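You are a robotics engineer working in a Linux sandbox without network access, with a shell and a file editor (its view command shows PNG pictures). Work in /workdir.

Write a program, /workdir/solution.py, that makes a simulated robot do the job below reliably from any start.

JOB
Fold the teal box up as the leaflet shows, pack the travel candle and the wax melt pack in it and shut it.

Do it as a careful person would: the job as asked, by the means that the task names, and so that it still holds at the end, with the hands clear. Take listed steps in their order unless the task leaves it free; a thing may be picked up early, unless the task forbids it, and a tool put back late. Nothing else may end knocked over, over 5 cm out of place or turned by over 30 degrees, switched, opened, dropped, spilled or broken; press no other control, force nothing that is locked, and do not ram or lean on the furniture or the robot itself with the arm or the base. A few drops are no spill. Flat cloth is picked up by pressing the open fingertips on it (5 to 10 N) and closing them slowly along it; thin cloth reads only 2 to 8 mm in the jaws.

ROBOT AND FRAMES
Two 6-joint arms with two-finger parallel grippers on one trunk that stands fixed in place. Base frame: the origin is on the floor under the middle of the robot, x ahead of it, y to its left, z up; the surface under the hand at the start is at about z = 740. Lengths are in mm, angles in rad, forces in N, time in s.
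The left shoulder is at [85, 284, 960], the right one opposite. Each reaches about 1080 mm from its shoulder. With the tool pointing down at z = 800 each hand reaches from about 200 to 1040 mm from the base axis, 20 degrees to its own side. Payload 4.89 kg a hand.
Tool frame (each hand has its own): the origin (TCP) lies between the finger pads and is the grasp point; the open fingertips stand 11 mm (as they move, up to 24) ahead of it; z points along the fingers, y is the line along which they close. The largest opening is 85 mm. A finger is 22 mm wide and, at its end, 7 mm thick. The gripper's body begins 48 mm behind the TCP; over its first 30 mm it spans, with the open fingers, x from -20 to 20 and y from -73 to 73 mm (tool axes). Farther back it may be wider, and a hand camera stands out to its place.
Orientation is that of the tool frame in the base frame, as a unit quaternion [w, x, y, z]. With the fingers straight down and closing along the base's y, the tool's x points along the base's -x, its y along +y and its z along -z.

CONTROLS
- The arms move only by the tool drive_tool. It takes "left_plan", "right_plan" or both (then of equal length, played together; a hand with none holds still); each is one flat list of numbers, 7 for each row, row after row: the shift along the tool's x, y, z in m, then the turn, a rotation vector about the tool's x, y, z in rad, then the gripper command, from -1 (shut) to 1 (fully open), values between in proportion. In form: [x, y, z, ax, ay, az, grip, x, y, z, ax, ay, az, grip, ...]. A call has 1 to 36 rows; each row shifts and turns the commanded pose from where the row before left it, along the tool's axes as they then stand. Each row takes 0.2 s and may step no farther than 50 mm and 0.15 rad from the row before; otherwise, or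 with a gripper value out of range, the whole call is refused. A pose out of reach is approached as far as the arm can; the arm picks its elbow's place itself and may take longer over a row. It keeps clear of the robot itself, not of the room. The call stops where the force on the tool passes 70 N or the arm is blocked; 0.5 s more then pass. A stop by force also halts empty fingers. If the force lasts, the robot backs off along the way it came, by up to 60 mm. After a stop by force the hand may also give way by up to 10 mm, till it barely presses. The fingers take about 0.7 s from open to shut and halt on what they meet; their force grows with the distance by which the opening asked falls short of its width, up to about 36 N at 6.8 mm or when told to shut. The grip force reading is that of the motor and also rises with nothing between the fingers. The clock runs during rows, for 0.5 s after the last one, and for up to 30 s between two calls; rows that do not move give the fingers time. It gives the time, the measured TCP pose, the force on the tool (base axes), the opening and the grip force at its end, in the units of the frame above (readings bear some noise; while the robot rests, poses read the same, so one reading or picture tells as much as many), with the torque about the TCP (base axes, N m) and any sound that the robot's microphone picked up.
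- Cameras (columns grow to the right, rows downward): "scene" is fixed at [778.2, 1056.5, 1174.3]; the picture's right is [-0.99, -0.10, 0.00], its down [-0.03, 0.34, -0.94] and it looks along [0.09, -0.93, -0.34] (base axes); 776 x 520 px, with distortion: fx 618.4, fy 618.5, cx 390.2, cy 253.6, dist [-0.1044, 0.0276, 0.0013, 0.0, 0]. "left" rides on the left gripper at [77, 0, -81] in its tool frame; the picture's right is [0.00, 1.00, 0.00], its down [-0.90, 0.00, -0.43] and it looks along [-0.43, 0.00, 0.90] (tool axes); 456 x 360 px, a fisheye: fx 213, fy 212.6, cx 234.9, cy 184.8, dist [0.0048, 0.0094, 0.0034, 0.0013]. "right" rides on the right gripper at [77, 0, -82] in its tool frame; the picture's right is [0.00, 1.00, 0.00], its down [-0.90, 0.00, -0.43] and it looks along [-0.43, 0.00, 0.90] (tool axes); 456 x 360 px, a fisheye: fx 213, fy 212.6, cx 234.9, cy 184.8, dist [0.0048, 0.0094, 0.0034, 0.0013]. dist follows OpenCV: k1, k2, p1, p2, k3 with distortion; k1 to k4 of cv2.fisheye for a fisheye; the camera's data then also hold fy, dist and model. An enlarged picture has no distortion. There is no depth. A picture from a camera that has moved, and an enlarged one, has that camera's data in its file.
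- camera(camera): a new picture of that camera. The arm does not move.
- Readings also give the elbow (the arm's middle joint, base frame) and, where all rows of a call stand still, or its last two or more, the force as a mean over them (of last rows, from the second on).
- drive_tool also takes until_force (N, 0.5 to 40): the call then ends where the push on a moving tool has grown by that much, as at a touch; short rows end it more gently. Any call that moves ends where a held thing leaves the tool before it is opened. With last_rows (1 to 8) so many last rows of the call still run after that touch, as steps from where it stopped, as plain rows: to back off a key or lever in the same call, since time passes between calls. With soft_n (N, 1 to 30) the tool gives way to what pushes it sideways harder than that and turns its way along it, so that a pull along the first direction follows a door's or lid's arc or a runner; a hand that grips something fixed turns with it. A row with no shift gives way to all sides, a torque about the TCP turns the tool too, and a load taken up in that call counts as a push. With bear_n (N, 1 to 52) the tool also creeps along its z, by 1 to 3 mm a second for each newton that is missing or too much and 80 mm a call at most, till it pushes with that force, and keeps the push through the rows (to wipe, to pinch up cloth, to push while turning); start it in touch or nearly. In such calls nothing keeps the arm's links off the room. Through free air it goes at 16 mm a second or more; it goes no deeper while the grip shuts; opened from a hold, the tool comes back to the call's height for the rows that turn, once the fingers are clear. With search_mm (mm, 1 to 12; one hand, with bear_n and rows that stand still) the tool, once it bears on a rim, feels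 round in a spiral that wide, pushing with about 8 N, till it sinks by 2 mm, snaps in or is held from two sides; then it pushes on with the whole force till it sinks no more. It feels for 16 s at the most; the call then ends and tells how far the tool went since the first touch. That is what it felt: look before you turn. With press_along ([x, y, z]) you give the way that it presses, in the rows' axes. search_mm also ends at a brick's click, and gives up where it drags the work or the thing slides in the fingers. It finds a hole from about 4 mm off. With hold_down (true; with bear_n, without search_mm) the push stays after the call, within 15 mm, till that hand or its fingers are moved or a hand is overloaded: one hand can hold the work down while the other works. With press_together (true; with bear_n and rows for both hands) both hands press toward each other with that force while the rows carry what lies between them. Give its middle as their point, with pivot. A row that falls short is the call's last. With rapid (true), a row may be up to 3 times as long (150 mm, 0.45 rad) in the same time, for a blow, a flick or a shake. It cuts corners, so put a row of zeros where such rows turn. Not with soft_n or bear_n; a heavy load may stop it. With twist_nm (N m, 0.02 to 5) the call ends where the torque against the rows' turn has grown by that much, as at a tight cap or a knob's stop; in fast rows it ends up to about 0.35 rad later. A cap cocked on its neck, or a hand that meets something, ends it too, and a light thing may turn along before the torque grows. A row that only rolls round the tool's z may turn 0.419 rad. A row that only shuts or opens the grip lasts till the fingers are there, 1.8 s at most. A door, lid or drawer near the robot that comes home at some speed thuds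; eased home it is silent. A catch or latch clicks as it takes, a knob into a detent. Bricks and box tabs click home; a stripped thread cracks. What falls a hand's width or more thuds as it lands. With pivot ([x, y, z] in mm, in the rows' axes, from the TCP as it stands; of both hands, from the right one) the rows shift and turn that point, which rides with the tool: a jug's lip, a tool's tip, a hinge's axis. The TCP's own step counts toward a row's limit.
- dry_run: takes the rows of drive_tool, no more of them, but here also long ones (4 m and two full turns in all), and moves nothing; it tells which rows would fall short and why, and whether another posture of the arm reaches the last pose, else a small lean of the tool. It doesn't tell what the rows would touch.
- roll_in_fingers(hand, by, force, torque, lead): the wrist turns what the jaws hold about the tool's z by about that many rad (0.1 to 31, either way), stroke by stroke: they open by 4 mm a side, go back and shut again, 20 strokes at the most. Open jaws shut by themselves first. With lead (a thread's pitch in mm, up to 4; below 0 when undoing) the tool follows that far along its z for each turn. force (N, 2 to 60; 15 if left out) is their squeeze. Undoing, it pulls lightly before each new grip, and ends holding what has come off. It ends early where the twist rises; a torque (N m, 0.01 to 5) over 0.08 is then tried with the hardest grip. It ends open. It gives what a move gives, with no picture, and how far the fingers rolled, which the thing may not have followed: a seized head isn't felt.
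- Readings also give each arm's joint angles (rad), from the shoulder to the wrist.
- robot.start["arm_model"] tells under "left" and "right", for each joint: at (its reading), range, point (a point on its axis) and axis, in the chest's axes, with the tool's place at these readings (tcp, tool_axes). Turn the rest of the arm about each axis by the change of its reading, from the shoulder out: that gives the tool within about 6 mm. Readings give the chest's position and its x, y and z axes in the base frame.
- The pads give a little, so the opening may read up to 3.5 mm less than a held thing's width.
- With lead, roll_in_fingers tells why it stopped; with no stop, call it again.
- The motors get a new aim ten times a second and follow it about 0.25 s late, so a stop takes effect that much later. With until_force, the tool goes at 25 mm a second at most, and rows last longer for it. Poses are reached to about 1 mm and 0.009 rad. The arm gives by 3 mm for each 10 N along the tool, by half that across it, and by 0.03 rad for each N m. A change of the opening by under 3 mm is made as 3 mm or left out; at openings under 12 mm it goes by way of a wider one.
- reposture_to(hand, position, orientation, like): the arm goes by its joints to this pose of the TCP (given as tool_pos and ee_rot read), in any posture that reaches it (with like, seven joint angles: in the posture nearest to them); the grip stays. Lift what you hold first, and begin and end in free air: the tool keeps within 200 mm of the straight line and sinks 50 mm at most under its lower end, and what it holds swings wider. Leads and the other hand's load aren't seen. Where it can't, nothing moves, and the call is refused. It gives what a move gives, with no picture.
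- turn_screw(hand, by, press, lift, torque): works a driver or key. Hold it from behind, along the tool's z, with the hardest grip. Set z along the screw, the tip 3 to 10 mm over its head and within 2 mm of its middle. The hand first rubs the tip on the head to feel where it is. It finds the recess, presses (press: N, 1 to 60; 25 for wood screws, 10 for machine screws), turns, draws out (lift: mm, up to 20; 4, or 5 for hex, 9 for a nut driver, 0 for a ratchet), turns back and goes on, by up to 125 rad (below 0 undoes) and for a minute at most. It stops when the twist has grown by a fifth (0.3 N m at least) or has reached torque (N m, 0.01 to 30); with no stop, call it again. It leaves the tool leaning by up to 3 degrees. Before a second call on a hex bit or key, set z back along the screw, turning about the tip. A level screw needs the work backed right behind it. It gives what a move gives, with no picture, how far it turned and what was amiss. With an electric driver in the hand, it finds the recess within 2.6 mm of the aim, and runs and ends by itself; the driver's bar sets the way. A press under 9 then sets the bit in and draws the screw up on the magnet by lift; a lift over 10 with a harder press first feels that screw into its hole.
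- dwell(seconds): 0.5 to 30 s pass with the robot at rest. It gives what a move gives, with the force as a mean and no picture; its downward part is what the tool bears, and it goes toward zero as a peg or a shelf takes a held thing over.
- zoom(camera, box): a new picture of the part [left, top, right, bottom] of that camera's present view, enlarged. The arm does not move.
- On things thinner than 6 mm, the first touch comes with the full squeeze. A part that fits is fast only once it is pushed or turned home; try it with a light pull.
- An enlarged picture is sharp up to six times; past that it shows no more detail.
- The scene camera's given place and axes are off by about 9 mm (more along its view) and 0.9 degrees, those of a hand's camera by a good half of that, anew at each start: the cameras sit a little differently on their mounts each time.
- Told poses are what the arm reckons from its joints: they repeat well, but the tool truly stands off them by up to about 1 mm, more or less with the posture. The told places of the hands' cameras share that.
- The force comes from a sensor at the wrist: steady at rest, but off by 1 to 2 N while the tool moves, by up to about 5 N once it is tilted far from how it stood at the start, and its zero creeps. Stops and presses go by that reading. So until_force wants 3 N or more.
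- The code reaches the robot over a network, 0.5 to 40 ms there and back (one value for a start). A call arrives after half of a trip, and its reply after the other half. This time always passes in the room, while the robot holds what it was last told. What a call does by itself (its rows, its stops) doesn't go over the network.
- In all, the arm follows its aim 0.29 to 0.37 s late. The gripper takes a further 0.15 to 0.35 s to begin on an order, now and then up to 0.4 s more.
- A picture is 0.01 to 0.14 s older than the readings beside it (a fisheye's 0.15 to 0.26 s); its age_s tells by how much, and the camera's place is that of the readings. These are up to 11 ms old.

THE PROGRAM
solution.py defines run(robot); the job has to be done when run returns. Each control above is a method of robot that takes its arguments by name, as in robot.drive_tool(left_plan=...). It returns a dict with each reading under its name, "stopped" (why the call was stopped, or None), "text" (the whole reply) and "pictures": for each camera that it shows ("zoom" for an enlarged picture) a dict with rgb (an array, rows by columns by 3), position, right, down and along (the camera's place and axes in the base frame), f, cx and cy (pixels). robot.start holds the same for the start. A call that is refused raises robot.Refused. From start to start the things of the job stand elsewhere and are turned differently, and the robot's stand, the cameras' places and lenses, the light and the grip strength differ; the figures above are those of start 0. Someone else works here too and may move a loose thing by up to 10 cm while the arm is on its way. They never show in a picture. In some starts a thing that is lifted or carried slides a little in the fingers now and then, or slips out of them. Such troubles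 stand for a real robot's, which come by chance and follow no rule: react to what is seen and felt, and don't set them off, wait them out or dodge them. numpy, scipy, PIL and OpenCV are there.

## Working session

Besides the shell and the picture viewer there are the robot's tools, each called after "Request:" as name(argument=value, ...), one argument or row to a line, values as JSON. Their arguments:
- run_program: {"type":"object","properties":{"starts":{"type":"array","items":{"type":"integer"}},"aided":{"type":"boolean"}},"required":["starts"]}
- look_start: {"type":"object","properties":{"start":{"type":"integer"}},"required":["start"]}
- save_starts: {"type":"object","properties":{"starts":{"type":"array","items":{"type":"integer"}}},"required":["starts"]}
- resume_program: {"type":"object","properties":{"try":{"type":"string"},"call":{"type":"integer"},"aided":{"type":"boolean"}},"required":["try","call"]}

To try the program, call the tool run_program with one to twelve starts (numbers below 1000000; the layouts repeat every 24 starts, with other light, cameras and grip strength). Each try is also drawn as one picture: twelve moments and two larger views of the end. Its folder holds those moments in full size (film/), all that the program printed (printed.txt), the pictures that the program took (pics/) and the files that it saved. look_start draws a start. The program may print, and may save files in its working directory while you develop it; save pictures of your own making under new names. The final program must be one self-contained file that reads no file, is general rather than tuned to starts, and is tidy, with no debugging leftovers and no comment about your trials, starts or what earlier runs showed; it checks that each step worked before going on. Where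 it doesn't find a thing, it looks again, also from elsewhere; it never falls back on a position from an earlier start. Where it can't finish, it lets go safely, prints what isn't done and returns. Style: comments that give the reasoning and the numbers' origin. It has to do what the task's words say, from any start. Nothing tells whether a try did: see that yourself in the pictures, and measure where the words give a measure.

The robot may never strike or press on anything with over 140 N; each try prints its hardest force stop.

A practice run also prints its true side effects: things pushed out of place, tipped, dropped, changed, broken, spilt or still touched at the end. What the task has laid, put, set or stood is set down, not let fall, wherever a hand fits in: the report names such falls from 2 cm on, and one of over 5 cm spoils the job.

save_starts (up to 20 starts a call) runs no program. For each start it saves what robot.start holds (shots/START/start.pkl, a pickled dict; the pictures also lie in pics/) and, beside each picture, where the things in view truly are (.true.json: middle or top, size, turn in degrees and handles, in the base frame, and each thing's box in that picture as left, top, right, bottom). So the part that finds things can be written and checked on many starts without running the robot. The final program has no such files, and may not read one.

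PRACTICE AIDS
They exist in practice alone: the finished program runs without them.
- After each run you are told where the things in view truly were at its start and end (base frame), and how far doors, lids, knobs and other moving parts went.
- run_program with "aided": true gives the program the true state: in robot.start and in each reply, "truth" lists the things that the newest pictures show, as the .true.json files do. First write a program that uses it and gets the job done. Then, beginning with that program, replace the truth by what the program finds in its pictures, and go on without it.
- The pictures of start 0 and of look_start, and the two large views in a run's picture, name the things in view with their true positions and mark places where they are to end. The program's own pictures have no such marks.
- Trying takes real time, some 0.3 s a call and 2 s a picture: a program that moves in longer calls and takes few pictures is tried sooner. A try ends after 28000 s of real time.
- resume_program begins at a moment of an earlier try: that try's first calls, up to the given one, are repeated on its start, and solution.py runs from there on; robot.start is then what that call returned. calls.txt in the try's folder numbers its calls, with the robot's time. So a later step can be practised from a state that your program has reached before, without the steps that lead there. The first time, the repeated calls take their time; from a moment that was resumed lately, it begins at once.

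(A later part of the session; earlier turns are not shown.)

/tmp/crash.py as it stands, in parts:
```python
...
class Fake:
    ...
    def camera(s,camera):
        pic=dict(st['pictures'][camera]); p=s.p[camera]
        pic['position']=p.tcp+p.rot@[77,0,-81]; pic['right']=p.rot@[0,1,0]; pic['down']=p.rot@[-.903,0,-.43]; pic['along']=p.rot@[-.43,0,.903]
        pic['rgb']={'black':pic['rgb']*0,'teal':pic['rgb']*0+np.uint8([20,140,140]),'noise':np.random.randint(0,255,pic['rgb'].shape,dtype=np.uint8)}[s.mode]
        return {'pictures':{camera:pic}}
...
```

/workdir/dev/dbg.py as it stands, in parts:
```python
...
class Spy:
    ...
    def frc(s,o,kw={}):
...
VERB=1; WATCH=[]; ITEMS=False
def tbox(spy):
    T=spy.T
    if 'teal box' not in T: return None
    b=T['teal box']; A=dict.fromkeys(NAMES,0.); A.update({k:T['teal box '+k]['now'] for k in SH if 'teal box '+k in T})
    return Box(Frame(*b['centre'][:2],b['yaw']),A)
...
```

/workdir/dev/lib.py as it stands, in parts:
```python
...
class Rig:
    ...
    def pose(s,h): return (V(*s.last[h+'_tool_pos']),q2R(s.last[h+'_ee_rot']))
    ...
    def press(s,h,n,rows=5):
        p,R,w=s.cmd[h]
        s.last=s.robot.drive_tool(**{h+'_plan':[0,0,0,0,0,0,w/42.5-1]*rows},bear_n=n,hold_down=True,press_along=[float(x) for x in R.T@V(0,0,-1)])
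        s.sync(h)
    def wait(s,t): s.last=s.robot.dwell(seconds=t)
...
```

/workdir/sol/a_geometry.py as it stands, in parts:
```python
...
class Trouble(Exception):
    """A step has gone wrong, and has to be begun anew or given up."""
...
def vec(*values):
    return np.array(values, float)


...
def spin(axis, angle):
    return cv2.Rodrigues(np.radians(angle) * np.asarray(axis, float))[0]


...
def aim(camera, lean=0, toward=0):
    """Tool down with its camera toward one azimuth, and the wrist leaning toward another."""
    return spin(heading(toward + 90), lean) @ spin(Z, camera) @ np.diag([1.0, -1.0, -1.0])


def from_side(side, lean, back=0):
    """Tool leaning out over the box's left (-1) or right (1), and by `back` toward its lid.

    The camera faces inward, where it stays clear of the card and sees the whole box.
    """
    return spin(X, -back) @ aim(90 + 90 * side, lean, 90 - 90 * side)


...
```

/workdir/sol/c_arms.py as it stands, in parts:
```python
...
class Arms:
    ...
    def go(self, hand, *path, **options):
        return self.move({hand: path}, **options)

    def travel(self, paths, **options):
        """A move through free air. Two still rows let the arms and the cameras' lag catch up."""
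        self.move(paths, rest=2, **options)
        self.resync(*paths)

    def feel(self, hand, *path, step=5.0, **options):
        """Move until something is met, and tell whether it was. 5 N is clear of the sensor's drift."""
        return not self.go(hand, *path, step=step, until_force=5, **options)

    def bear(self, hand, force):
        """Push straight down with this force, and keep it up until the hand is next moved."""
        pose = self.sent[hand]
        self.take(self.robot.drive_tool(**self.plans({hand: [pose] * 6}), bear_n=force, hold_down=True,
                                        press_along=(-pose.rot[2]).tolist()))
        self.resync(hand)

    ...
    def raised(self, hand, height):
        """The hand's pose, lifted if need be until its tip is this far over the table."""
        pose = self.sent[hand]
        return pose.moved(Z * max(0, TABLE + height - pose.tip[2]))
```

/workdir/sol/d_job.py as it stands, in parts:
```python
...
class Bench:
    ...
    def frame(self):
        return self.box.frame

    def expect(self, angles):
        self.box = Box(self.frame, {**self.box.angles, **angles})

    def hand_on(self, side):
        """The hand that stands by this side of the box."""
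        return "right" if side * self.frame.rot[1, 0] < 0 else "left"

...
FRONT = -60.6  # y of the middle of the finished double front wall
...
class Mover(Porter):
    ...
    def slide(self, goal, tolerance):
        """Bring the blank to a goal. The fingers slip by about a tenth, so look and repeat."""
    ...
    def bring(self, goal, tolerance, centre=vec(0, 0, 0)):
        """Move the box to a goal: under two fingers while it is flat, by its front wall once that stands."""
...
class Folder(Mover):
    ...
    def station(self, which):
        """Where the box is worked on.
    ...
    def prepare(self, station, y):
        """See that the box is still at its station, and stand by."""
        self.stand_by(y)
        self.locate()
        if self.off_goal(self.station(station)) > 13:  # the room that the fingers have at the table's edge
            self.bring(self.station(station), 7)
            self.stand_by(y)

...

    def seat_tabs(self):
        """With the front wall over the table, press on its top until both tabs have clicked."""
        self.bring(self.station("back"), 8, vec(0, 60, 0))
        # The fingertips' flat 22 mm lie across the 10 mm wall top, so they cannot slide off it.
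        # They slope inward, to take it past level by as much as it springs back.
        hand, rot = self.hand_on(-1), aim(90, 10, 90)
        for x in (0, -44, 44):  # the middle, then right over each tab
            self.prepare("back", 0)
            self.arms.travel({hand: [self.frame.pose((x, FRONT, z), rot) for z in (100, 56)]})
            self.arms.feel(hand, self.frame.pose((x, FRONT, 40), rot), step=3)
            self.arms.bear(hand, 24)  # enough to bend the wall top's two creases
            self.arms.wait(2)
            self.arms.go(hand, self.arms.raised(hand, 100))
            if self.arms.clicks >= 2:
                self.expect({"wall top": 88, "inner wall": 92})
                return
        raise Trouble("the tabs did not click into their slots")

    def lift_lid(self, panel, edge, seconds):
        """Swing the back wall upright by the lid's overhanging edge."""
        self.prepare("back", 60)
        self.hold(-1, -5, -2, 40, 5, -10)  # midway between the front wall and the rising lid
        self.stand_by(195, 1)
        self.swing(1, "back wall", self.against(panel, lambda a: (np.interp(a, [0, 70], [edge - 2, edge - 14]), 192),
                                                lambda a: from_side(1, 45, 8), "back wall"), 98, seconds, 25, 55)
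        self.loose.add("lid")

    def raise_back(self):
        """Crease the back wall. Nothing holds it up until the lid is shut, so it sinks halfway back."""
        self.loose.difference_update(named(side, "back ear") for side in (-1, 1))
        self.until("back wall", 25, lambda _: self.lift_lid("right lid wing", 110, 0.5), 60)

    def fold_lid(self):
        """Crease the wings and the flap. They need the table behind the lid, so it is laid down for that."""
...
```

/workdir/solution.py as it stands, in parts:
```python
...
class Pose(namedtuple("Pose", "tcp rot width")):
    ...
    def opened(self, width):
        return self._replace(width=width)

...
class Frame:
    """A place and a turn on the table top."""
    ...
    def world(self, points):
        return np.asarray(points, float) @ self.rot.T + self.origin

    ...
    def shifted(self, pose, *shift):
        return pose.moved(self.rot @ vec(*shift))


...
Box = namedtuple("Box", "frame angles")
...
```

```bash
cd /workdir; cat dev/mock.py; cat dev/kin.py
```

```text
"""kinematic dry run of the folding steps: hand-hand and hand-table clearance per program line"""
import sys,traceback; sys.path.insert(0,'/workdir/dev')
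import kin
exec(''.join(open(f'/workdir/sol/{n}.py').read() for n in('a_geometry','b_vision','c_arms')))
exec(compile(open('/workdir/sol/d_job.py').read(),'d_job','exec'))
exec(open('/workdir/dev/skin.py').read())
class Fake:
    class Refused(Exception): pass
    def __init__(s):
        s.p={h:Pose(vec(600,sg*330,940),aim(180),0.) for h,sg in HANDS.items()}; s.q={h:None for h in HANDS}; s.start=s.reply(); s.worst={}; s.t=0; s.floor=3; s.n=0
    def reply(s,why=None):
        o={'stopped':why,'text':'','heard':'click click'}
        for h,p in s.p.items():
            x,y,z,w=Rotation.from_matrix(p.rot).as_quat(); o.update({h+'_tool_pos':p.tcp,h+'_ee_rot':[w,x,y,z],h+'_grip_width':max(p.width,9.8)})
        return o
    def dry_run(s,**k): return {'text':''}
    def dwell(s,seconds): s.t+=seconds; return s.reply()
    def drive_tool(s,until_force=None,**k):
        plans={h:np.reshape(k[h+'_plan'],(-1,7)) for h in HANDS if h+'_plan' in k}; s.t+=.7; s.n+=1
        where=' < '.join(f'{f.name}:{f.lineno}' for f in reversed(traceback.extract_stack()) if f.filename=='d_job' and f.name not in('<lambda>','fold','until'))
        for i in range(len(list(plans.values())[0])):
            s.t+=.2
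            for h,r in plans.items():
                p=s.p[h]; s.p[h]=Pose(p.tcp+p.rot@r[i,:3]*1000,p.rot@cv2.Rodrigues(r[i,3:6])[0],(r[i,6]+1)*42.5)
                if until_force and s.p[h].tip[2]<TABLE+s.floor: return s.reply('as was asked')
            b={}
            for h,p in s.p.items():
                s.q[h],ok=kin.ARM[h].ik(p.tcp,p.rot,s.q[h]); b[h]=kin.ARM[h].balls(s.q[h],p.width)
                if not ok: s.worst.setdefault(where+' IKFAIL '+h,(-99,''))
            a,c=b['left'],b['right']; d=np.linalg.norm(a[:,None,:3]-c[None,:,:3],axis=2)-a[:,None,3]-c[None,:,3]
            u,v=np.unravel_index(d.argmin(),d.shape); L,R=s.p['left'],s.p['right']
            if d.min()<s.worst.get(where,(LIM,))[0]: s.worst[where]=(round(d.min()),np.round((a[u,:3]-L.tcp)@L.rot).tolist(),np.round((c[v,:3]-R.tcp)@R.rot).tolist())
            if not s.job.quiet:
              g=handgap(L,R) if np.linalg.norm(L.tcp-R.tcp)<260 else 99
              if g<s.worst.get(where+' HANDS',(18,))[0]: s.worst[where+' HANDS']=(g,)
              for h,p in s.p.items():
                j=s.job; boxes=[j.box]; skip=set(j.skip) if h in plans else set()
                if j.moving and h not in plans: boxes=[Box(j.frame,{**j.box.angles,j.moving[0]:a}) for a in np.linspace(*j.moving[1:],5)] if i==0 else []
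                elif h not in plans and i: continue
                for b in boxes:
                    for parts,sk in((('pad','back'),skip|({'base','lid','back wall'} if p.tip[2]<TABLE+12 else set())),(('link','body','cam','pack'),skip)):
                        g=boxgap(b,p,sk,parts); key=f'{where} {h} {g[1:]}'
                        if g[0]<s.worst.get(key,(BLIM,))[0]: s.worst[key]=(g[0],)
        return s.reply()
BLIM=5
LIM=15
class Mock(Folder):
    moving=None; skip=(); quiet=False
    def swing(s,side,hinge,path,peak,*a):
        s.moving=(hinge,s.box.angles[hinge],min(peak,160)); s.skip=carried_by(hinge); b=s.box
        for ang in np.linspace(b.angles[hinge],min(peak,155),8):
            g=boxgap(Box(b.frame,{**b.angles,hinge:ang}),path(ang),(),('link','body','cam','pack'))
            if g[0]<3: s.robot.worst[f'swing {hinge} {ang:.0f} {g[1:]}']=g[:1]
        Folder.swing(s,side,hinge,path,peak,*a); s.moving=None; s.skip=()
    def drag(s,*a):
        s.quiet=True; Folder.drag(s,*a); s.quiet=False
    def views(s,*h): s.robot.t+=.1; return []
    def locate(s,*scan):
        for n in scan[:1]:
            if 'flap' not in n and n!='back wall': s.expect({n:90})
        return []
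    def bring(s,goal,*a):
        if s.box.angles['front wall']>45: Folder.bring(s,goal,*a)
        s.box=Box(goal,s.box.angles)
fit_box=lambda box,*a,**k:box
agrees=lambda *a,**k:True
if __name__=='__main__':
  for edge in map(float,sys.argv[1:]):
    r=Fake(); j=r.job=Mock(r); j.edge=edge; j.box=Box(Frame(edge,0,-90),dict.fromkeys(NAMES,0.))
    for k,(title,step) in enumerate(STEPS):
        if k in(0,1,10,11): continue
        r.worst={}; t=r.t
        try: step(j)
        except Trouble as e: print('TROUBLE',e)
        print('##',edge,k,title,round(r.t-t),'s',r.n)
        for w,v in r.worst.items(): print('   ',v,w)
import sys; sys.path.insert(0,'/workdir/dev')
from lib import *
class Arm:
    def __init__(s,m,chest=V(0,0,960)):
        k=[0,1,3,4,5,6]
        s.at=np.array(m['at'])[k]; s.rng=np.array(m['range'])[k]; s.pt=np.array(m['point'])[k]+chest
        s.ax=np.array([unit(m['axis'][i]) for i in k]); s.tcp=V(*m['tcp'])+chest
        s.R0=Rot.from_matrix(np.array(m['tool_axes']).T).as_matrix()
    def fk(s,q):
        R=np.eye(3);t=np.zeros(3);P=[];A=[]
        for i in range(6):
            P.append(R@s.pt[i]+t);A.append(R@s.ax[i])
            Ri=rv2R(s.ax[i]*(q[i]-s.at[i])); t=R@(s.pt[i]-Ri@s.pt[i])+t; R=R@Ri
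        return R@s.tcp+t,R@s.R0,np.array(P),np.array(A)
    def ik(s,p,R,q=None,it=60):
        q=(s.at if q is None else q).copy()
        for _ in range(it):
            p0,R0,P,A=s.fk(q); e=np.r_[(p-p0)/300,R2rv(R@R0.T)]
            if np.abs(e).max()<5e-4: return q,True
            J=np.vstack([np.cross(A,p0-P).T/300,A.T])
            d=J.T@np.linalg.solve(J@J.T+1e-4*np.eye(6),e); d*=min(1,0.3/np.abs(d).max())
            q=np.clip(q+d,s.rng[:,0],s.rng[:,1])
        return q,False
    def balls(s,q,w=0):
        p,R,P,A=s.fk(q); out=[]
        def cap(a,b,r):
            n=max(2,int(np.linalg.norm(b-a)/(r*.5))+1)
            for t in np.linspace(0,1,n): out.append(np.r_[a+(b-a)*t,r])
        cap(P[2],P[3],45); cap(P[3]+unit(P[3]-P[4])*15,P[4]-unit(P[3]-P[4])*-0,45)
        wc=p-R[:,2]*242; cap(P[4]+unit(P[4]-wc)*20,wc,45); cap(wc-R[:,2]*15,p-R[:,2]*105,43)
        T=lambda *v:p+R@V(*v); tip=reach(w)
        for sg in(1,-1):
            cap(T(0,sg*(w/2+3),tip-8),T(0,sg*(w/2+3),tip-37),9)
            cap(T(0,sg*(w/2+17),tip-50),T(0,sg*48,-72),16)
        cap(T(0,0,-75),T(0,0,-100),32); cap(T(84,0,-94),T(40,0,-120),20); cap(T(-52,0,-95),T(-52,0,-125),22)
        return np.array(out)
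def gap(a,b): return (np.linalg.norm(a[:,None,:3]-b[None,:,:3],axis=2)-a[:,None,3]-b[None,:,3]).min()
_d=pickle.load(open('/workdir/shots/0/start.pkl','rb'))
ARM={h:Arm(_d['arm_model'][h]) for h in('left','right')}
def check(L,Rr,q=None):
    o={};b={}
    for h,t in(('left',L),('right',Rr)):
        qq,ok=ARM[h].ik(t[0],t[1],None if q is None else q[h]); o[h]=qq; b[h]=ARM[h].balls(qq,t[2]); o[h+'ok']=ok
    o['gap']=gap(b['left'],b['right']); o['low']=min((b[h][:,2]-b[h][:,3]).min() for h in b)-740
    return o
```

```bash
cd /workdir; cp -r sol dev/old/sol_v3; python3 - <<'EOF'
s=open('sol/d_job.py').read()
a=s.index('    def seat_tabs(self):'); b=s.index('    def lift_lid(')
new='''    def seat_tabs(self):
        """With the front wall over the table, press on its top until both tabs have clicked."""
        self.bring(self.station("back"), 8, vec(0, 60, 0))
        arms, presser, pincher = self.arms, self.hand_on(-1), self.hand_on(1)

        def astride(z, width):
            return self.frame.pose((25, FRONT, z), from_side(1, 25), width)

        for x, lean in ((0, 0), (-44, 35)):  # the middle; then over a tab, leaning out of the other hand's way
            # The fingertips' flat 22 mm lie across the 10 mm wall top, so they cannot slide off it.
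            # They slope inward, to take it past level by as much as it springs back.
            rot = spin(Y, -lean) @ aim(90, 10, 90)
            self.prepare("back", 0)
            arms.travel({presser: [self.frame.pose((x, FRONT, z), rot) for z in (100, 58)]})
            arms.feel(presser, self.frame.pose((x, FRONT, 38), rot), step=3)
            if lean:
                # Tabs that stand on the rims of their slots bear any press. They drop in when the
                # walls are squeezed together low down, under a press light enough to let them slide.
                arms.bear(presser, 10)
                arms.travel({pincher: [astride(100, 30), astride(60, 30)]})
                if not arms.feel(pincher, astride(11, 30)):
                    arms.go(pincher, astride(11, 0), rest=6)
                    arms.go(pincher, astride(11, 30), rest=4)
                arms.go(pincher, astride(100, 30))
            arms.bear(presser, 24)  # enough to bend the wall top's two creases
            arms.wait(2)
            arms.go(presser, arms.raised(presser, 100))
            if arms.clicks >= 2:
                self.expect({"wall top": 88, "inner wall": 92})
                return
        raise Trouble("the tabs did not click into their slots")

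'''
open('sol/d_job.py','w').write(s[:a]+new+s[b:])
EOF
sed -e "s/'heard':'click click'/'heard':''/" -e "s/if k in(0,1,10,11): continue/if k in(0,1,7,8,9,10,11): continue/" dev/mock.py > dev/mock2.py; for e in 480 628; do python3 dev/mock2.py $e | sed -n '/press its tabs/,$p'; done
```

```text
## 480.0 6 press its tabs home 71 s 77
    (-1.3,) seat_tabs:581 right ('pad', 'wall top')
    (1.4,) seat_tabs:581 right ('pad', 'inner wall')
    (-1.5,) seat_tabs:581 right ('back', 'wall top')
    (-1.5,) seat_tabs:591 right ('back', 'wall top')
    (-1.3,) seat_tabs:585 right ('pad', 'wall top')
    (-1.3,) seat_tabs:586 right ('pad', 'wall top')
    (-1.3,) seat_tabs:587 right ('pad', 'wall top')
    (-1.5,) seat_tabs:588 left ('pad', 'wall top')
    (-1.1,) seat_tabs:588 left ('link', 'wall top')
    (-1.3,) seat_tabs:588 right ('pad', 'wall top')
    (-1.3,) seat_tabs:589 right ('pad', 'wall top')
    (-1.3,) seat_tabs:590 right ('pad', 'wall top')
    (-1.3,) seat_tabs:591 right ('pad', 'wall top')
## 628.0 6 press its tabs home 71 s 77
    (-1.3,) seat_tabs:581 right ('pad', 'wall top')
    (1.4,) seat_tabs:581 right ('pad', 'inner wall')
    (-1.5,) seat_tabs:581 right ('back', 'wall top')
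    (-1.5,) seat_tabs:591 right ('back', 'wall top')
    (-1.3,) seat_tabs:585 right ('pad', 'wall top')
    (-1.3,) seat_tabs:586 right ('pad', 'wall top')
    (-1.3,) seat_tabs:587 right ('pad', 'wall top')
    (-1.5,) seat_tabs:588 left ('pad', 'wall top')
    (-1.1,) seat_tabs:588 left ('link', 'wall top')
    (-1.3,) seat_tabs:588 right ('pad', 'wall top')
    (-1.3,) seat_tabs:589 right ('pad', 'wall top')
    (-1.3,) seat_tabs:590 right ('pad', 'wall top')
    (-1.3,) seat_tabs:591 right ('pad', 'wall top')
```

```bash
cd /workdir; cat > dev/res.py <<'EOF'

class Aided(Dbg):
    OFF=(0,0,0)
    def locate(s,*scan):
        s.robot.camera(camera='left'); t=tbox(s.robot)
        o=t.frame.world((*s.OFF[:2],0)); s.box=Box(Frame(*o[:2],t.frame.yaw+s.OFF[2]),t.angles)
def aided_job(robot,edge,call=0):
    spy=Spy(robot,call); job=Aided(spy); job.troubles=0; job.edge=edge
    spy.camera(camera='scene'); job.locate(); job.arms.sent={h:p.opened(0) if p.width<5 else p for h,p in job.arms.sent.items()}
    return job
EOF
cat > /tmp/seat3.py <<'EOF'
def run(robot):
    globals().update(VERB=3,WATCH=['front wall','wall top','inner wall'])
    job=aided_job(robot,0); job.edge=job.frame.origin[0]-150
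    job.robot.frc(robot.start)
    job.arms.go('right',job.arms.raised('right',100))
    try: job.seat_tabs()
    except Trouble as e: print('TROUBLE',e)
    job.arms.wait(4)
EOF
cat sol/[a-d]_*.py dev/dbg.py dev/res.py /tmp/seat3.py > solution.py; python3 -m py_compile solution.py
```

```text
(no output)
```

Request:
resume_program(
  try="060_start124",
  call=175,
  aided=true,
)

```text
start 124: the program ran to its end; ended at 378 s after 24 calls; force stops 0; side effects: none; picture: runs/062_start124/film.png
truly, at the start (base frame, mm): teal box middle [694.0, 57.0, 741.0], turned -86.0 degrees; travel candle middle [719.0, 297.0, 754.0], turned 152.0 degrees; teal box inside top [695.0, 57.0, 743.0], turned -86.0 degrees; wax melt pack middle [886.0, -186.0, 751.0], turned -28.0 degrees; teal box left front ear middle [600.0, 153.0, 741.0], turned to -0.0 degrees (shut 90.0, open 0.0); teal box left side middle [687.0, 159.0, 741.0], turned to 0.0 degrees (shut 90.0, open 0.0); teal box inner wall middle [562.0, 48.0, 741.0], turned to 0.0 degrees (shut 90.0, open 0.0); teal box wall top middle [585.0, 50.0, 741.0], turned to -0.0 degrees (shut 90.0, open 0.0); teal box front wall middle [609.0, 51.0, 741.0], turned to -0.0 degrees (shut 90.0, open 0.0); teal box right front ear middle [614.0, -50.0, 741.0], turned to -0.0 degrees (shut 90.0, open 0.0); teal box left back ear middle [770.0, 165.0, 741.0], turned to 0.0 degrees (shut 90.0, open 0.0); teal box right side middle [701.0, -45.0, 741.0], turned to 0.0 degrees (shut 90.0, open 0.0); teal box back wall middle [778.0, 63.0, 741.0], turned to -0.0 degrees (shut 90.0, open 0.0); teal box left lid wing middle [854.0, 161.0, 741.0], turned to 0.0 degrees (shut 90.0, open 0.0)
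truly, at the end (base frame, mm): teal box middle [631.0, 1.0, 742.0], turned 91.0 degrees; travel candle middle [588.0, 341.0, 754.0], turned 152.0 degrees; teal box inside top [630.0, 1.0, 743.0], turned 91.0 degrees; wax melt pack middle [590.0, -342.0, 751.0], turned -28.0 degrees; teal box wall top middle [692.0, 2.0, 783.0], turned to 87.2 degrees (shut 90.0, open 0.0); teal box inner wall middle [689.0, 2.0, 763.0], turned to 91.8 degrees (shut 90.0, open 0.0); teal box front wall middle [696.0, 2.0, 762.0], turned to 89.3 degrees (shut 90.0, open 0.0); teal box left side middle [632.0, -81.0, 762.0], turned to 88.8 degrees (shut 90.0, open 0.0); teal box right side middle [630.0, 83.0, 762.0], turned to 88.8 degrees (shut 90.0, open 0.0); teal box left back ear middle [550.0, -89.0, 762.0], turned to -18.4 degrees (shut 90.0, open 0.0); teal box right back ear middle [547.0, 90.0, 762.0], turned to -18.5 degrees (shut 90.0, open 0.0); teal box back wall middle [547.0, 0.0, 742.0], turned to 0.0 degrees (shut 90.0, open 0.0); teal box left lid wing middle [466.0, -93.0, 742.0], turned to 0.1 degrees (shut 90.0, open 0.0); teal box lid middle [467.0, -1.0, 741.0], turned to -0.1 degrees (shut 90.0, open 0.0); teal box right lid wing middle [463.0, 91.0, 742.0], turned to 0.1 degrees (shut 90.0, open 0.0); teal box lid flap middle [392.0, -2.0, 741.0], turned to -0.0 degrees (shut 90.0, open 0.0)
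truly, parts that move: teal box left front ear turns from 90 (shut) to 0 (open) degrees: -0 at the start, -0 to -0 on the way, -0 at the end; teal box left side turns from 90 (shut) to 0 (open) degrees: 0 at the start, 0 to 88.8 on the way, 88.8 at the end; teal box inner wall turns from 90 (shut) to 0 (open) degrees: 0 at the start, 0 to 108.1 on the way, 91.8 at the end; teal box wall top turns from 90 (shut) to 0 (open) degrees: -0 at the start, -0 to 87.2 on the way, 87.2 at the end; teal box front wall turns from 90 (shut) to 0 (open) degrees: -0 at the start, -0 to 90 on the way, 89.3 at the end; teal box right front ear turns from 90 (shut) to 0 (open) degrees: -0 at the start, -0 to -0 on the way, -0 at the end; teal box left back ear turns from 90 (shut) to 0 (open) degrees: 0 at the start, -18.4 to 0 on the way, -18.4 at the end; teal box right side turns from 90 (shut) to 0 (open) degrees: 0 at the start, 0 to 88.8 on the way, 88.8 at the end
   c2 t328 L(160,-0,101)w0 F(0,1,-0) R(0,-61,46)w0 F(0,-0,2) box(630,2,90) FW90 WT70 IW108
   c3 t329 L(160,-0,101)w0 F(1,0,-0) R(0,-61,99)w0 F(0,1,-1) box(630,2,90) FW90 WT70 IW108
   c4 t333 L(160,-0,101)w0 F(0,0,-0) R(-160,0,100)w0 F(2,1,-1) box(630,2,90) FW90 WT70 IW108
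   c6 t337 L(160,-0,101)w0 F(0,1,-0) R(-0,-61,58)w0 F(-0,1,0) box(630,2,90) FW90 WT70 IW108
   c7 t339 L(160,-0,101)w0 F(0,0,-0) R(-0,-61,46)w0 F(-0,1,1) box(630,2,90) FW90 WT70 IW108
   c8 t341 L(160,1,101)w0 F(0,1,-0) R(-0,-60,45)w0 F(-3,4,23) box(631,2,90) FW90 WT71 IW107
   c9 t344 L(160,1,101)w0 F(0,1,-0) R(0,-61,45)w0 F(-3,4,23) box(631,2,90) FW90 WT71 IW107
   c10 t345 L(160,1,101)w0 F(-0,0,-0) R(0,-60,88)w0 F(0,1,-0) box(631,2,90) FW90 WT70 IW107
   c11 t349 L(160,1,100)w0 F(-0,-0,-0) R(-160,0,89)w0 F(2,1,-0) box(631,2,90) FW90 WT70 IW107
   c13 t353 L(161,1,100)w0 F(-1,-0,-0) R(-44,-60,58)w0 F(2,1,-0) box(631,2,90) FW90 WT70 IW107
   c14 t355 L(161,1,100)w0 F(-0,-0,-0) R(-44,-61,48)w0 F(2,1,2) box(631,2,90) FW90 WT70 IW107
   c15 t357 L(160,1,100)w0 F(-0,-0,-0) R(-44,-61,47)w0 F(2,3,11) box(631,2,90) FW90 WT71 IW106
   c16 t360 L(25,-60,61)w30 F(-0,-0,-0) R(-44,-61,47)w0 F(3,2,10) box(631,2,90) FW90 WT71 IW106
   c17 t362 L(25,-60,11)w30 F(-1,-0,0) R(-44,-61,47)w0 F(2,2,9) box(631,2,90) FW90 WT71 IW106
   c18 t365 L(24,-61,10)w9 F(0,-1,0) R(-45,-60,47)w0 F(3,2,8) box(631,2,91) FW90 WT72 IW108
   c19 HEARD click, click
   c19 t367 L(24,-61,11)w30 F(-0,-0,0) R(-45,-60,46)w0 F(2,2,9) box(631,2,91) FW89 WT81 IW98
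   c20 t368 L(24,-60,99)w30 F(-1,-0,-1) R(-45,-60,46)w0 F(2,2,11) box(631,2,91) FW89 WT81 IW98
   c21 t370 L(24,-60,100)w30 F(-1,-0,-1) R(-45,-60,45)w0 F(2,4,23) box(631,2,91) FW89 WT84 IW95
   c22 t373 L(25,-60,100)w30 F(-1,0,-1) R(-44,-60,45)w0 F(2,4,22) box(631,1,91) FW89 WT87 IW92
   c23 t374 L(25,-61,99)w30 F(-1,0,-0) R(-44,-60,89)w0 F(2,1,-1) box(631,1,91) FW89 WT87 IW92
   c24 t378 L(25,-61,99)w30 F(-1,0,-0) R(-44,-60,89)w0 F(2,1,-1) box(631,1,91) FW89 WT87 IW92
```

Request:
resume_program(
  try="060_start126",
  call=228,
  aided=true,
)

```text
start 126: the program ran to its end; ended at 426 s after 22 calls; force stops 0; side effects: none; picture: runs/063_start126/film.png
truly, at the start (base frame, mm): teal box middle [726.0, -68.0, 741.0], turned 153.0 degrees; travel candle middle [995.0, -157.0, 754.0], turned -23.0 degrees; teal box inside top [725.0, -69.0, 743.0], turned 153.0 degrees; wax melt pack middle [963.0, -33.0, 751.0], turned -175.0 degrees; teal box lid flap middle [618.0, -282.0, 741.0], turned to 0.0 degrees (shut 90.0, open 0.0); teal box right lid wing middle [569.0, -176.0, 741.0], turned to 0.0 degrees (shut 90.0, open 0.0); teal box lid middle [652.0, -215.0, 741.0], turned to -0.0 degrees (shut 90.0, open 0.0); teal box left lid wing middle [733.0, -258.0, 741.0], turned to 0.0 degrees (shut 90.0, open 0.0); teal box right back ear middle [597.0, -97.0, 741.0], turned to 0.0 degrees (shut 90.0, open 0.0); teal box back wall middle [688.0, -143.0, 741.0], turned to -0.0 degrees (shut 90.0, open 0.0); teal box right front ear middle [673.0, 55.0, 741.0], turned to -0.0 degrees (shut 90.0, open 0.0); teal box right side middle [634.0, -22.0, 741.0], turned to 0.0 degrees (shut 90.0, open 0.0); teal box left back ear middle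 [779.0, -188.0, 741.0], turned to 0.0 degrees (shut 90.0, open 0.0); teal box wall top middle [774.0, 30.0, 741.0], turned to -0.0 degrees (shut 90.0, open 0.0); teal box front wall middle [763.0, 8.0, 741.0], turned to -0.0 degrees (shut 90.0, open 0.0); teal box inner wall middle [785.0, 51.0, 741.0], turned to 0.0 degrees (shut 90.0, open 0.0)
truly, at the end (base frame, mm): teal box middle [730.0, 2.0, 742.0], turned 90.0 degrees; travel candle middle [767.0, -381.0, 754.0], turned -22.0 degrees; teal box inside top [728.0, 2.0, 743.0], turned 90.0 degrees; wax melt pack middle [689.0, 341.0, 751.0], turned -159.0 degrees; teal box left front ear middle [791.0, -55.0, 763.0], turned to 88.9 degrees (shut 90.0, open 0.0); teal box inner wall middle [806.0, 2.0, 785.0], turned to 63.9 degrees (shut 90.0, open 0.0); teal box right front ear middle [791.0, 58.0, 763.0], turned to 89.0 degrees (shut 90.0, open 0.0); teal box left side middle [730.0, -81.0, 762.0], turned to 86.8 degrees (shut 90.0, open 0.0); teal box front wall middle [809.0, 2.0, 756.0], turned to 42.7 degrees (shut 90.0, open 0.0); teal box right side middle [730.0, 84.0, 762.0], turned to 88.2 degrees (shut 90.0, open 0.0); teal box left back ear middle [647.0, -88.0, 761.0], turned to -16.3 degrees (shut 90.0, open 0.0); teal box right back ear middle [647.0, 92.0, 762.0], turned to -22.0 degrees (shut 90.0, open 0.0); teal box back wall middle [645.0, 1.0, 742.0], turned to -0.0 degrees (shut 90.0, open 0.0); teal box left lid wing middle [564.0, -91.0, 742.0], turned to 0.0 degrees (shut 90.0, open 0.0); teal box lid middle [566.0, 1.0, 741.0], turned to -0.0 degrees (shut 90.0, open 0.0); teal box right lid wing middle [563.0, 93.0, 741.0], turned to 0.0 degrees (shut 90.0, open 0.0)
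truly, parts that move: teal box lid flap turns from 90 (shut) to 0 (open) degrees: 0 at the start, 0 to 0 on the way, 0 at the end; teal box right lid wing turns from 90 (shut) to 0 (open) degrees: 0 at the start, 0 to 0 on the way, 0 at the end; teal box lid turns from 90 (shut) to 0 (open) degrees: -0 at the start, -0 to -0 on the way, -0 at the end; teal box left lid wing turns from 90 (shut) to 0 (open) degrees: 0 at the start, 0 to 0 on the way, 0 at the end; teal box right back ear turns from 90 (shut) to 0 (open) degrees: 0 at the start, -48.9 to 0 on the way, -22 at the end; teal box back wall turns from 90 (shut) to 0 (open) degrees: -0 at the start, -0.1 to 0.1 on the way, -0 at the end; teal box right front ear turns from 90 (shut) to 0 (open) degrees: -0 at the start, -49 to 155.6 on the way, 89 at the end; teal box right side turns from 90 (shut) to 0 (open) degrees: 0 at the start, 0 to 151.9 on the way, 88.2 at the end
   c2 t382 L(159,-1,100)w0 F(-1,-0,0) R(-0,-60,46)w0 F(-0,-1,2) box(729,2,90) FW90 WT70 IW108
   c3 t383 L(159,-1,100)w0 F(-1,-0,0) R(-0,-60,100)w0 F(-1,-1,-0) box(729,2,90) FW52 WT46 IW64
   c4 t387 L(160,1,99)w0 F(-1,-0,0) R(-160,1,100)w0 F(0,-2,-1) box(729,2,90) FW52 WT46 IW64
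   c6 t392 L(160,1,99)w0 F(-1,-0,0) R(0,-60,58)w0 F(-0,-1,1) box(729,2,90) FW52 WT46 IW64
   c7 t394 L(160,1,99)w0 F(-1,-0,0) R(0,-60,47)w0 F(-1,-1,1) box(729,2,90) FW48 WT50 IW74
   c8 t395 L(160,2,99)w0 F(-2,-0,0) R(0,-60,45)w0 F(-4,4,23) box(730,2,90) FW47 WT48 IW78
   c9 t398 L(160,2,99)w0 F(-1,-0,0) R(0,-60,45)w0 F(-4,3,23) box(730,2,90) FW47 WT48 IW78
   c10 t399 L(160,2,99)w0 F(-1,-0,0) R(0,-60,86)w0 F(-1,-1,0) box(730,2,90) FW47 WT46 IW64
   c11 t403 L(160,0,100)w0 F(-1,-0,0) R(-160,2,87)w0 F(0,-1,-1) box(730,2,90) FW47 WT46 IW64
   c13 t407 L(161,0,100)w0 F(-1,-0,0) R(-44,-61,57)w0 F(-0,-2,1) box(730,2,90) FW46 WT46 IW67
   c14 t409 L(161,0,100)w0 F(-1,-0,0) R(-44,-60,48)w0 F(-0,-2,2) box(730,2,90) FW43 WT50 IW77
   c15 t411 L(161,1,100)w0 F(-1,-0,0) R(-44,-60,47)w0 F(-0,-0,10) box(730,2,90) FW43 WT50 IW77
   c16 t414 L(26,-60,60)w30 F(-2,-0,0) R(-44,-61,47)w0 F(-0,-1,10) box(730,2,90) FW42 WT50 IW77
   c17 t415 L(25,-61,45)w30 F(-2,-1,1) R(-44,-61,47)w0 F(-0,-2,9) box(730,2,90) FW42 WT50 IW77
   c18 t416 L(25,-60,100)w30 F(-1,-1,0) R(-44,-61,47)w0 F(-0,-2,9) box(730,2,90) FW42 WT50 IW77
   c19 t418 L(25,-60,100)w30 F(-1,-1,-0) R(-44,-61,47)w0 F(-1,-0,23) box(730,2,90) FW42 WT49 IW78
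   c20 t421 L(25,-60,100)w30 F(-1,-1,-0) R(-44,-61,47)w0 F(-1,0,22) box(730,2,90) FW42 WT49 IW79
   c21 t422 L(25,-60,100)w30 F(-1,-1,0) R(-44,-61,87)w0 F(-1,-2,-1) box(730,2,90) FW43 WT46 IW64
TROUBLE the tabs did not click into their slots
   c22 t426 L(25,-60,100)w30 F(-2,-1,0) R(-44,-61,87)w0 F(-1,-2,-1) box(730,2,90) FW43 WT46 IW64
```

```bash
cd /workdir; cat > /tmp/rel.py <<'EOF'
def run(robot):
    globals().update(VERB=3,WATCH=['front wall','wall top','inner wall'])
    job=aided_job(robot,0); arms=job.arms; spy=job.robot
    spy.frc(robot.start); print(robot.start['right_finger_force'],robot.start['right_grip_width'])
    F=job.frame; hand='right'; p=arms.sent[hand].opened(0); arms.sent[hand]=p
    if DOWN:
        for d in np.linspace(0,DOWN,3)[1:]:
            arms.go(hand,F.shifted(p,0,0,-d),step=2,rest=2)
    arms.go(hand,F.shifted(p,0,DY,-DOWN).opened(30),step=3,rest=5)
    arms.go(hand,F.shifted(p,0,DY,80).opened(30))
    arms.wait(3)
DOWN,DY=7,0
EOF
cat sol/[a-d]_*.py dev/dbg.py dev/res.py /tmp/rel.py > solution.py; python3 -m py_compile solution.py
```

```text
(no output)
```

Request:
resume_program(
  try="060_start124",
  call=150,
  aided=true,
)

```text
start 124: the program ran to its end; ended at 292 s after 7 calls; force stops 0; side effects: gift post is still touched; picture: runs/064_start124/film.png
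truly, at the start (base frame, mm): teal box middle [694.0, 57.0, 741.0], turned -86.0 degrees; travel candle middle [719.0, 297.0, 754.0], turned 152.0 degrees; teal box inside top [695.0, 57.0, 743.0], turned -86.0 degrees; wax melt pack middle [886.0, -186.0, 751.0], turned -28.0 degrees; teal box left front ear middle [600.0, 153.0, 741.0], turned to -0.0 degrees (shut 90.0, open 0.0); teal box left side middle [687.0, 159.0, 741.0], turned to 0.0 degrees (shut 90.0, open 0.0); teal box inner wall middle [562.0, 48.0, 741.0], turned to 0.0 degrees (shut 90.0, open 0.0); teal box wall top middle [585.0, 50.0, 741.0], turned to -0.0 degrees (shut 90.0, open 0.0); teal box front wall middle [609.0, 51.0, 741.0], turned to -0.0 degrees (shut 90.0, open 0.0); teal box right front ear middle [614.0, -50.0, 741.0], turned to -0.0 degrees (shut 90.0, open 0.0); teal box left back ear middle [770.0, 165.0, 741.0], turned to 0.0 degrees (shut 90.0, open 0.0); teal box right side middle [701.0, -45.0, 741.0], turned to 0.0 degrees (shut 90.0, open 0.0); teal box back wall middle [778.0, 63.0, 741.0], turned to -0.0 degrees (shut 90.0, open 0.0); teal box left lid wing middle [854.0, 161.0, 741.0], turned to 0.0 degrees (shut 90.0, open 0.0)
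truly, at the end (base frame, mm): teal box middle [496.0, 0.0, 741.0], turned -91.0 degrees; travel candle middle [588.0, 341.0, 754.0], turned 152.0 degrees; teal box inside top [498.0, 0.0, 743.0], turned -91.0 degrees; wax melt pack middle [590.0, -342.0, 751.0], turned -28.0 degrees; teal box back wall middle [581.0, 0.0, 741.0], turned to 0.0 degrees (shut 90.0, open 0.0); teal box left side middle [497.0, 82.0, 762.0], turned to 88.7 degrees (shut 90.0, open 0.0); teal box wall top middle [435.0, 1.0, 784.0], turned to 71.4 degrees (shut 90.0, open 0.0); teal box left back ear middle [580.0, 89.0, 762.0], turned to -18.4 degrees (shut 90.0, open 0.0); teal box inner wall middle [439.0, 1.0, 764.0], turned to 107.2 degrees (shut 90.0, open 0.0); teal box front wall middle [432.0, 1.0, 762.0], turned to 89.7 degrees (shut 90.0, open 0.0); teal box right front ear middle [435.0, -55.0, 763.0], turned to 89.5 degrees (shut 90.0, open 0.0); teal box right side middle [495.0, -81.0, 762.0], turned to 88.7 degrees (shut 90.0, open 0.0); teal box right back ear middle [578.0, -90.0, 762.0], turned to -18.6 degrees (shut 90.0, open 0.0); teal box lid middle [660.0, -1.0, 742.0], turned to -0.0 degrees (shut 90.0, open 0.0); teal box left lid wing middle [664.0, 91.0, 742.0], turned to 0.0 degrees (shut 90.0, open 0.0); teal box right lid wing middle [662.0, -94.0, 742.0], turned to 0.0 degrees (shut 90.0, open 0.0)
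truly, parts that move: teal box left front ear turns from 90 (shut) to 0 (open) degrees: -0 at the start, -41.3 to 154.8 on the way, 89.5 at the end; teal box left side turns from 90 (shut) to 0 (open) degrees: 0 at the start, 0 to 149.8 on the way, 88.7 at the end; teal box inner wall turns from 90 (shut) to 0 (open) degrees: 0 at the start, 0 to 109.6 on the way, 107.2 at the end; teal box wall top turns from 90 (shut) to 0 (open) degrees: -0 at the start, -0 to 86.2 on the way, 71.4 at the end; teal box front wall turns from 90 (shut) to 0 (open) degrees: -0 at the start, -0.1 to 90 on the way, 89.7 at the end; teal box right front ear turns from 90 (shut) to 0 (open) degrees: -0 at the start, -41.7 to 154.4 on the way, 89.5 at the end; teal box left back ear turns from 90 (shut) to 0 (open) degrees: 0 at the start, -41.2 to 0 on the way, -18.4 at the end; teal box right side turns from 90 (shut) to 0 (open) degrees: 0 at the start, 0 to 149.9 on the way, 88.7 at the end
   c2 t280 L(-10,19,8)w0 F(-2,-2,36) R(15,-61,7)w9 F(-1,-3,-0) box(496,0,-91) FW90 WT71 IW110
38.7 9.1
   c3 t282 L(-11,19,8)w0 F(-2,-2,36) R(14,-61,7)w9 F(2,-3,5) box(496,0,-91) FW90 WT71 IW110
   c4 t283 L(-11,19,8)w0 F(-2,-1,38) R(14,-61,7)w9 F(5,-6,16) box(496,0,-91) FW90 WT71 IW109
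   c5 t286 L(-10,20,8)w0 F(-1,-2,39) R(16,-61,8)w30 F(-0,-0,-0) box(496,1,-91) FW90 WT71 IW107
   c6 t289 L(-10,20,8)w0 F(-1,-2,39) R(15,-60,89)w30 F(-1,-0,-0) box(496,1,-91) FW90 WT71 IW107
   c7 t292 L(-11,20,8)w0 F(-1,-1,39) R(14,-60,89)w30 F(-1,-1,-0) box(496,0,-91) FW90 WT71 IW107
```

Request:
resume_program(
  try="060_start126",
  call=203,
  aided=true,
)

```text
start 126: the program ran to its end; ended at 345 s after 7 calls; force stops 0; side effects: gift post is still touched; picture: runs/065_start126/film.png
truly, at the start (base frame, mm): teal box middle [726.0, -68.0, 741.0], turned 153.0 degrees; travel candle middle [995.0, -157.0, 754.0], turned -23.0 degrees; teal box inside top [725.0, -69.0, 743.0], turned 153.0 degrees; wax melt pack middle [963.0, -33.0, 751.0], turned -175.0 degrees; teal box lid flap middle [618.0, -282.0, 741.0], turned to 0.0 degrees (shut 90.0, open 0.0); teal box right lid wing middle [569.0, -176.0, 741.0], turned to 0.0 degrees (shut 90.0, open 0.0); teal box lid middle [652.0, -215.0, 741.0], turned to -0.0 degrees (shut 90.0, open 0.0); teal box left lid wing middle [733.0, -258.0, 741.0], turned to 0.0 degrees (shut 90.0, open 0.0); teal box right back ear middle [597.0, -97.0, 741.0], turned to 0.0 degrees (shut 90.0, open 0.0); teal box back wall middle [688.0, -143.0, 741.0], turned to -0.0 degrees (shut 90.0, open 0.0); teal box right front ear middle [673.0, 55.0, 741.0], turned to -0.0 degrees (shut 90.0, open 0.0); teal box right side middle [634.0, -22.0, 741.0], turned to 0.0 degrees (shut 90.0, open 0.0); teal box left back ear middle [779.0, -188.0, 741.0], turned to 0.0 degrees (shut 90.0, open 0.0); teal box wall top middle [774.0, 30.0, 741.0], turned to -0.0 degrees (shut 90.0, open 0.0);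 teal box front wall middle [763.0, 8.0, 741.0], turned to -0.0 degrees (shut 90.0, open 0.0); teal box inner wall middle [785.0, 51.0, 741.0], turned to 0.0 degrees (shut 90.0, open 0.0)
truly, at the end (base frame, mm): teal box middle [594.0, 3.0, 741.0], turned -92.0 degrees; travel candle middle [767.0, -381.0, 754.0], turned -22.0 degrees; teal box inside top [595.0, 3.0, 743.0], turned -92.0 degrees; wax melt pack middle [689.0, 341.0, 751.0], turned -159.0 degrees; teal box back wall middle [678.0, 1.0, 742.0], turned to 0.1 degrees (shut 90.0, open 0.0); teal box left side middle [596.0, 85.0, 762.0], turned to 88.0 degrees (shut 90.0, open 0.0); teal box wall top middle [533.0, 5.0, 784.0], turned to 70.9 degrees (shut 90.0, open 0.0); teal box left back ear middle [679.0, 90.0, 762.0], turned to -16.3 degrees (shut 90.0, open 0.0); teal box inner wall middle [536.0, 5.0, 764.0], turned to 107.6 degrees (shut 90.0, open 0.0); teal box front wall middle [529.0, 5.0, 762.0], turned to 89.7 degrees (shut 90.0, open 0.0); teal box right front ear middle [531.0, -52.0, 763.0], turned to 89.5 degrees (shut 90.0, open 0.0); teal box right side middle [591.0, -79.0, 762.0], turned to 88.1 degrees (shut 90.0, open 0.0); teal box right back ear middle [673.0, -90.0, 762.0], turned to -22.0 degrees (shut 90.0, open 0.0); teal box lid middle [758.0, -1.0, 742.0], turned to -0.0 degrees (shut 90.0, open 0.0); teal box left lid wing middle [763.0, 91.0, 742.0], turned to 0.0 degrees (shut 90.0, open 0.0); teal box right lid wing middle [758.0, -94.0, 742.0], turned to 0.0 degrees (shut 90.0, open 0.0)
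truly, parts that move: teal box lid flap turns from 90 (shut) to 0 (open) degrees: 0 at the start, 0 to 0 on the way, 0 at the end; teal box right lid wing turns from 90 (shut) to 0 (open) degrees: 0 at the start, 0 to 0 on the way, 0 at the end; teal box lid turns from 90 (shut) to 0 (open) degrees: -0 at the start, -0 to -0 on the way, -0 at the end; teal box left lid wing turns from 90 (shut) to 0 (open) degrees: 0 at the start, 0 to 0 on the way, 0 at the end; teal box right back ear turns from 90 (shut) to 0 (open) degrees: 0 at the start, -48.9 to 0 on the way, -22 at the end; teal box back wall turns from 90 (shut) to 0 (open) degrees: -0 at the start, -0 to 0.1 on the way, 0.1 at the end; teal box right front ear turns from 90 (shut) to 0 (open) degrees: -0 at the start, -49 to 155.6 on the way, 89.5 at the end; teal box right side turns from 90 (shut) to 0 (open) degrees: 0 at the start, 0 to 151.9 on the way, 88.1 at the end
   c2 t334 L(-9,18,8)w0 F(1,-2,37) R(17,-60,8)w9 F(2,-2,-1) box(593,3,-92) FW90 WT71 IW109
27.5 9.4
   c3 t336 L(-9,18,8)w0 F(1,-2,37) R(17,-60,8)w9 F(3,-3,5) box(593,3,-92) FW90 WT71 IW109
   c4 t337 L(-10,19,8)w0 F(2,-1,36) R(17,-60,8)w10 F(3,-4,12) box(593,3,-92) FW90 WT71 IW109
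   c5 t340 L(-9,19,8)w0 F(2,-1,37) R(17,-60,8)w30 F(-0,1,-1) box(593,3,-92) FW90 WT71 IW108
   c6 t342 L(-9,19,8)w0 F(1,-1,37) R(17,-61,89)w30 F(-0,1,-1) box(593,3,-92) FW90 WT71 IW108
   c7 t345 L(-9,18,8)w0 F(1,-1,37) R(17,-62,89)w30 F(-0,1,-1) box(594,3,-92) FW90 WT71 IW108
```

```bash
cd /workdir; cat > /tmp/rel.py <<'EOF'
def run(robot):
    globals().update(VERB=3,WATCH=['front wall','wall top','inner wall'])
    job=aided_job(robot,0); arms=job.arms; spy=job.robot
    def fine(): print('      ',[spy.T['teal box '+k]['now'] for k in WATCH],arms.last['right_grip_width'],arms.last['right_finger_force'])
    spy.frc(robot.start); fine()
    F=job.frame; hand='right'; p=arms.sent[hand].opened(0); arms.sent[hand]=p
    arms.go(hand,F.shifted(p,0,DY,0),step=2,rest=2); fine()
    arms.go(hand,F.shifted(p,0,DY,0).opened(W),step=2,rest=6); fine()
    arms.go(hand,F.shifted(p,0,DY,-2).opened(W),step=1,rest=3); fine()
    arms.go(hand,F.shifted(p,0,DY,-2).opened(30),step=3,rest=5); fine()
    arms.go(hand,F.shifted(p,0,DY,80).opened(30))
    arms.wait(3)
W,DY=13,-2
EOF
cat sol/[a-d]_*.py dev/dbg.py dev/res.py /tmp/rel.py > solution.py; python3 -m py_compile solution.py
```

```text
(no output)
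```

Request:
resume_program(
  try="060_start126",
  call=203,
  aided=true,
)

```text
start 126: the program ran to its end; ended at 347 s after 8 calls; force stops 0; side effects: gift post is still touched; picture: runs/066_start126/film.png
truly, at the start (base frame, mm): teal box middle [726.0, -68.0, 741.0], turned 153.0 degrees; travel candle middle [995.0, -157.0, 754.0], turned -23.0 degrees; teal box inside top [725.0, -69.0, 743.0], turned 153.0 degrees; wax melt pack middle [963.0, -33.0, 751.0], turned -175.0 degrees; teal box lid flap middle [618.0, -282.0, 741.0], turned to 0.0 degrees (shut 90.0, open 0.0); teal box right lid wing middle [569.0, -176.0, 741.0], turned to 0.0 degrees (shut 90.0, open 0.0); teal box lid middle [652.0, -215.0, 741.0], turned to -0.0 degrees (shut 90.0, open 0.0); teal box left lid wing middle [733.0, -258.0, 741.0], turned to 0.0 degrees (shut 90.0, open 0.0); teal box right back ear middle [597.0, -97.0, 741.0], turned to 0.0 degrees (shut 90.0, open 0.0); teal box back wall middle [688.0, -143.0, 741.0], turned to -0.0 degrees (shut 90.0, open 0.0); teal box right front ear middle [673.0, 55.0, 741.0], turned to -0.0 degrees (shut 90.0, open 0.0); teal box right side middle [634.0, -22.0, 741.0], turned to 0.0 degrees (shut 90.0, open 0.0); teal box left back ear middle [779.0, -188.0, 741.0], turned to 0.0 degrees (shut 90.0, open 0.0); teal box wall top middle [774.0, 30.0, 741.0], turned to -0.0 degrees (shut 90.0, open 0.0); teal box front wall middle [763.0, 8.0, 741.0], turned to -0.0 degrees (shut 90.0, open 0.0); teal box inner wall middle [785.0, 51.0, 741.0], turned to 0.0 degrees (shut 90.0, open 0.0)
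truly, at the end (base frame, mm): teal box middle [593.0, 3.0, 741.0], turned -92.0 degrees; travel candle middle [767.0, -381.0, 754.0], turned -22.0 degrees; teal box inside top [595.0, 3.0, 743.0], turned -92.0 degrees; wax melt pack middle [689.0, 341.0, 751.0], turned -159.0 degrees; teal box back wall middle [678.0, 1.0, 742.0], turned to 0.1 degrees (shut 90.0, open 0.0); teal box left side middle [596.0, 85.0, 762.0], turned to 88.0 degrees (shut 90.0, open 0.0); teal box wall top middle [532.0, 5.0, 784.0], turned to 71.0 degrees (shut 90.0, open 0.0); teal box left back ear middle [679.0, 89.0, 762.0], turned to -16.3 degrees (shut 90.0, open 0.0); teal box inner wall middle [536.0, 5.0, 764.0], turned to 107.5 degrees (shut 90.0, open 0.0); teal box front wall middle [529.0, 5.0, 762.0], turned to 89.7 degrees (shut 90.0, open 0.0); teal box right front ear middle [531.0, -52.0, 763.0], turned to 89.5 degrees (shut 90.0, open 0.0); teal box right side middle [591.0, -79.0, 762.0], turned to 88.0 degrees (shut 90.0, open 0.0); teal box right back ear middle [673.0, -90.0, 762.0], turned to -22.0 degrees (shut 90.0, open 0.0); teal box lid middle [757.0, -2.0, 742.0], turned to -0.0 degrees (shut 90.0, open 0.0); teal box left lid wing middle [763.0, 90.0, 742.0], turned to 0.0 degrees (shut 90.0, open 0.0); teal box right lid wing middle [757.0, -94.0, 742.0], turned to 0.0 degrees (shut 90.0, open 0.0)
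truly, parts that move: teal box lid flap turns from 90 (shut) to 0 (open) degrees: 0 at the start, 0 to 0 on the way, 0 at the end; teal box right lid wing turns from 90 (shut) to 0 (open) degrees: 0 at the start, 0 to 0 on the way, 0 at the end; teal box lid turns from 90 (shut) to 0 (open) degrees: -0 at the start, -0 to -0 on the way, -0 at the end; teal box left lid wing turns from 90 (shut) to 0 (open) degrees: 0 at the start, 0 to 0 on the way, 0 at the end; teal box right back ear turns from 90 (shut) to 0 (open) degrees: 0 at the start, -22 to 0 on the way, -22 at the end; teal box back wall turns from 90 (shut) to 0 (open) degrees: -0 at the start, -0 to 0.1 on the way, 0.1 at the end; teal box right front ear turns from 90 (shut) to 0 (open) degrees: -0 at the start, -0 to 89.6 on the way, 89.5 at the end; teal box right side turns from 90 (shut) to 0 (open) degrees: 0 at the start, 0 to 88 on the way, 88 at the end
   c2 t334 L(-9,18,8)w0 F(1,-2,37) R(17,-60,8)w9 F(2,-2,-1) box(593,3,-92) FW90 WT71 IW109
       [90.0, 70.9, 109.3] 9.4 27.5
   c3 t336 L(-9,18,8)w0 F(2,-2,37) R(17,-60,8)w9 F(1,4,-1) box(593,3,-92) FW90 WT71 IW109
       [89.9, 70.8, 109.3] 9.4 27.0
   c4 t338 L(-9,18,8)w0 F(2,-2,37) R(16,-62,9)w14 F(-1,2,-0) box(593,3,-92) FW90 WT71 IW108
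       [89.7, 70.7, 107.8] 13.7 0.8
   c5 t340 L(-9,18,8)w0 F(2,-2,37) R(16,-62,7)w14 F(-0,3,0) box(593,3,-92) FW90 WT71 IW108
       [89.7, 70.9, 107.6] 13.7 1.4
   c6 t342 L(-9,18,8)w0 F(2,-2,37) R(17,-62,7)w30 F(-0,1,-1) box(593,3,-92) FW90 WT71 IW108
       [89.7, 71.0, 107.5] 29.5 0.1
   c7 t344 L(-9,18,8)w0 F(1,-2,37) R(17,-63,89)w30 F(-1,1,-1) box(593,3,-92) FW90 WT71 IW108
   c8 t347 L(-9,18,8)w0 F(2,-2,37) R(17,-63,89)w30 F(-0,1,-1) box(593,3,-92) FW90 WT71 IW108
```

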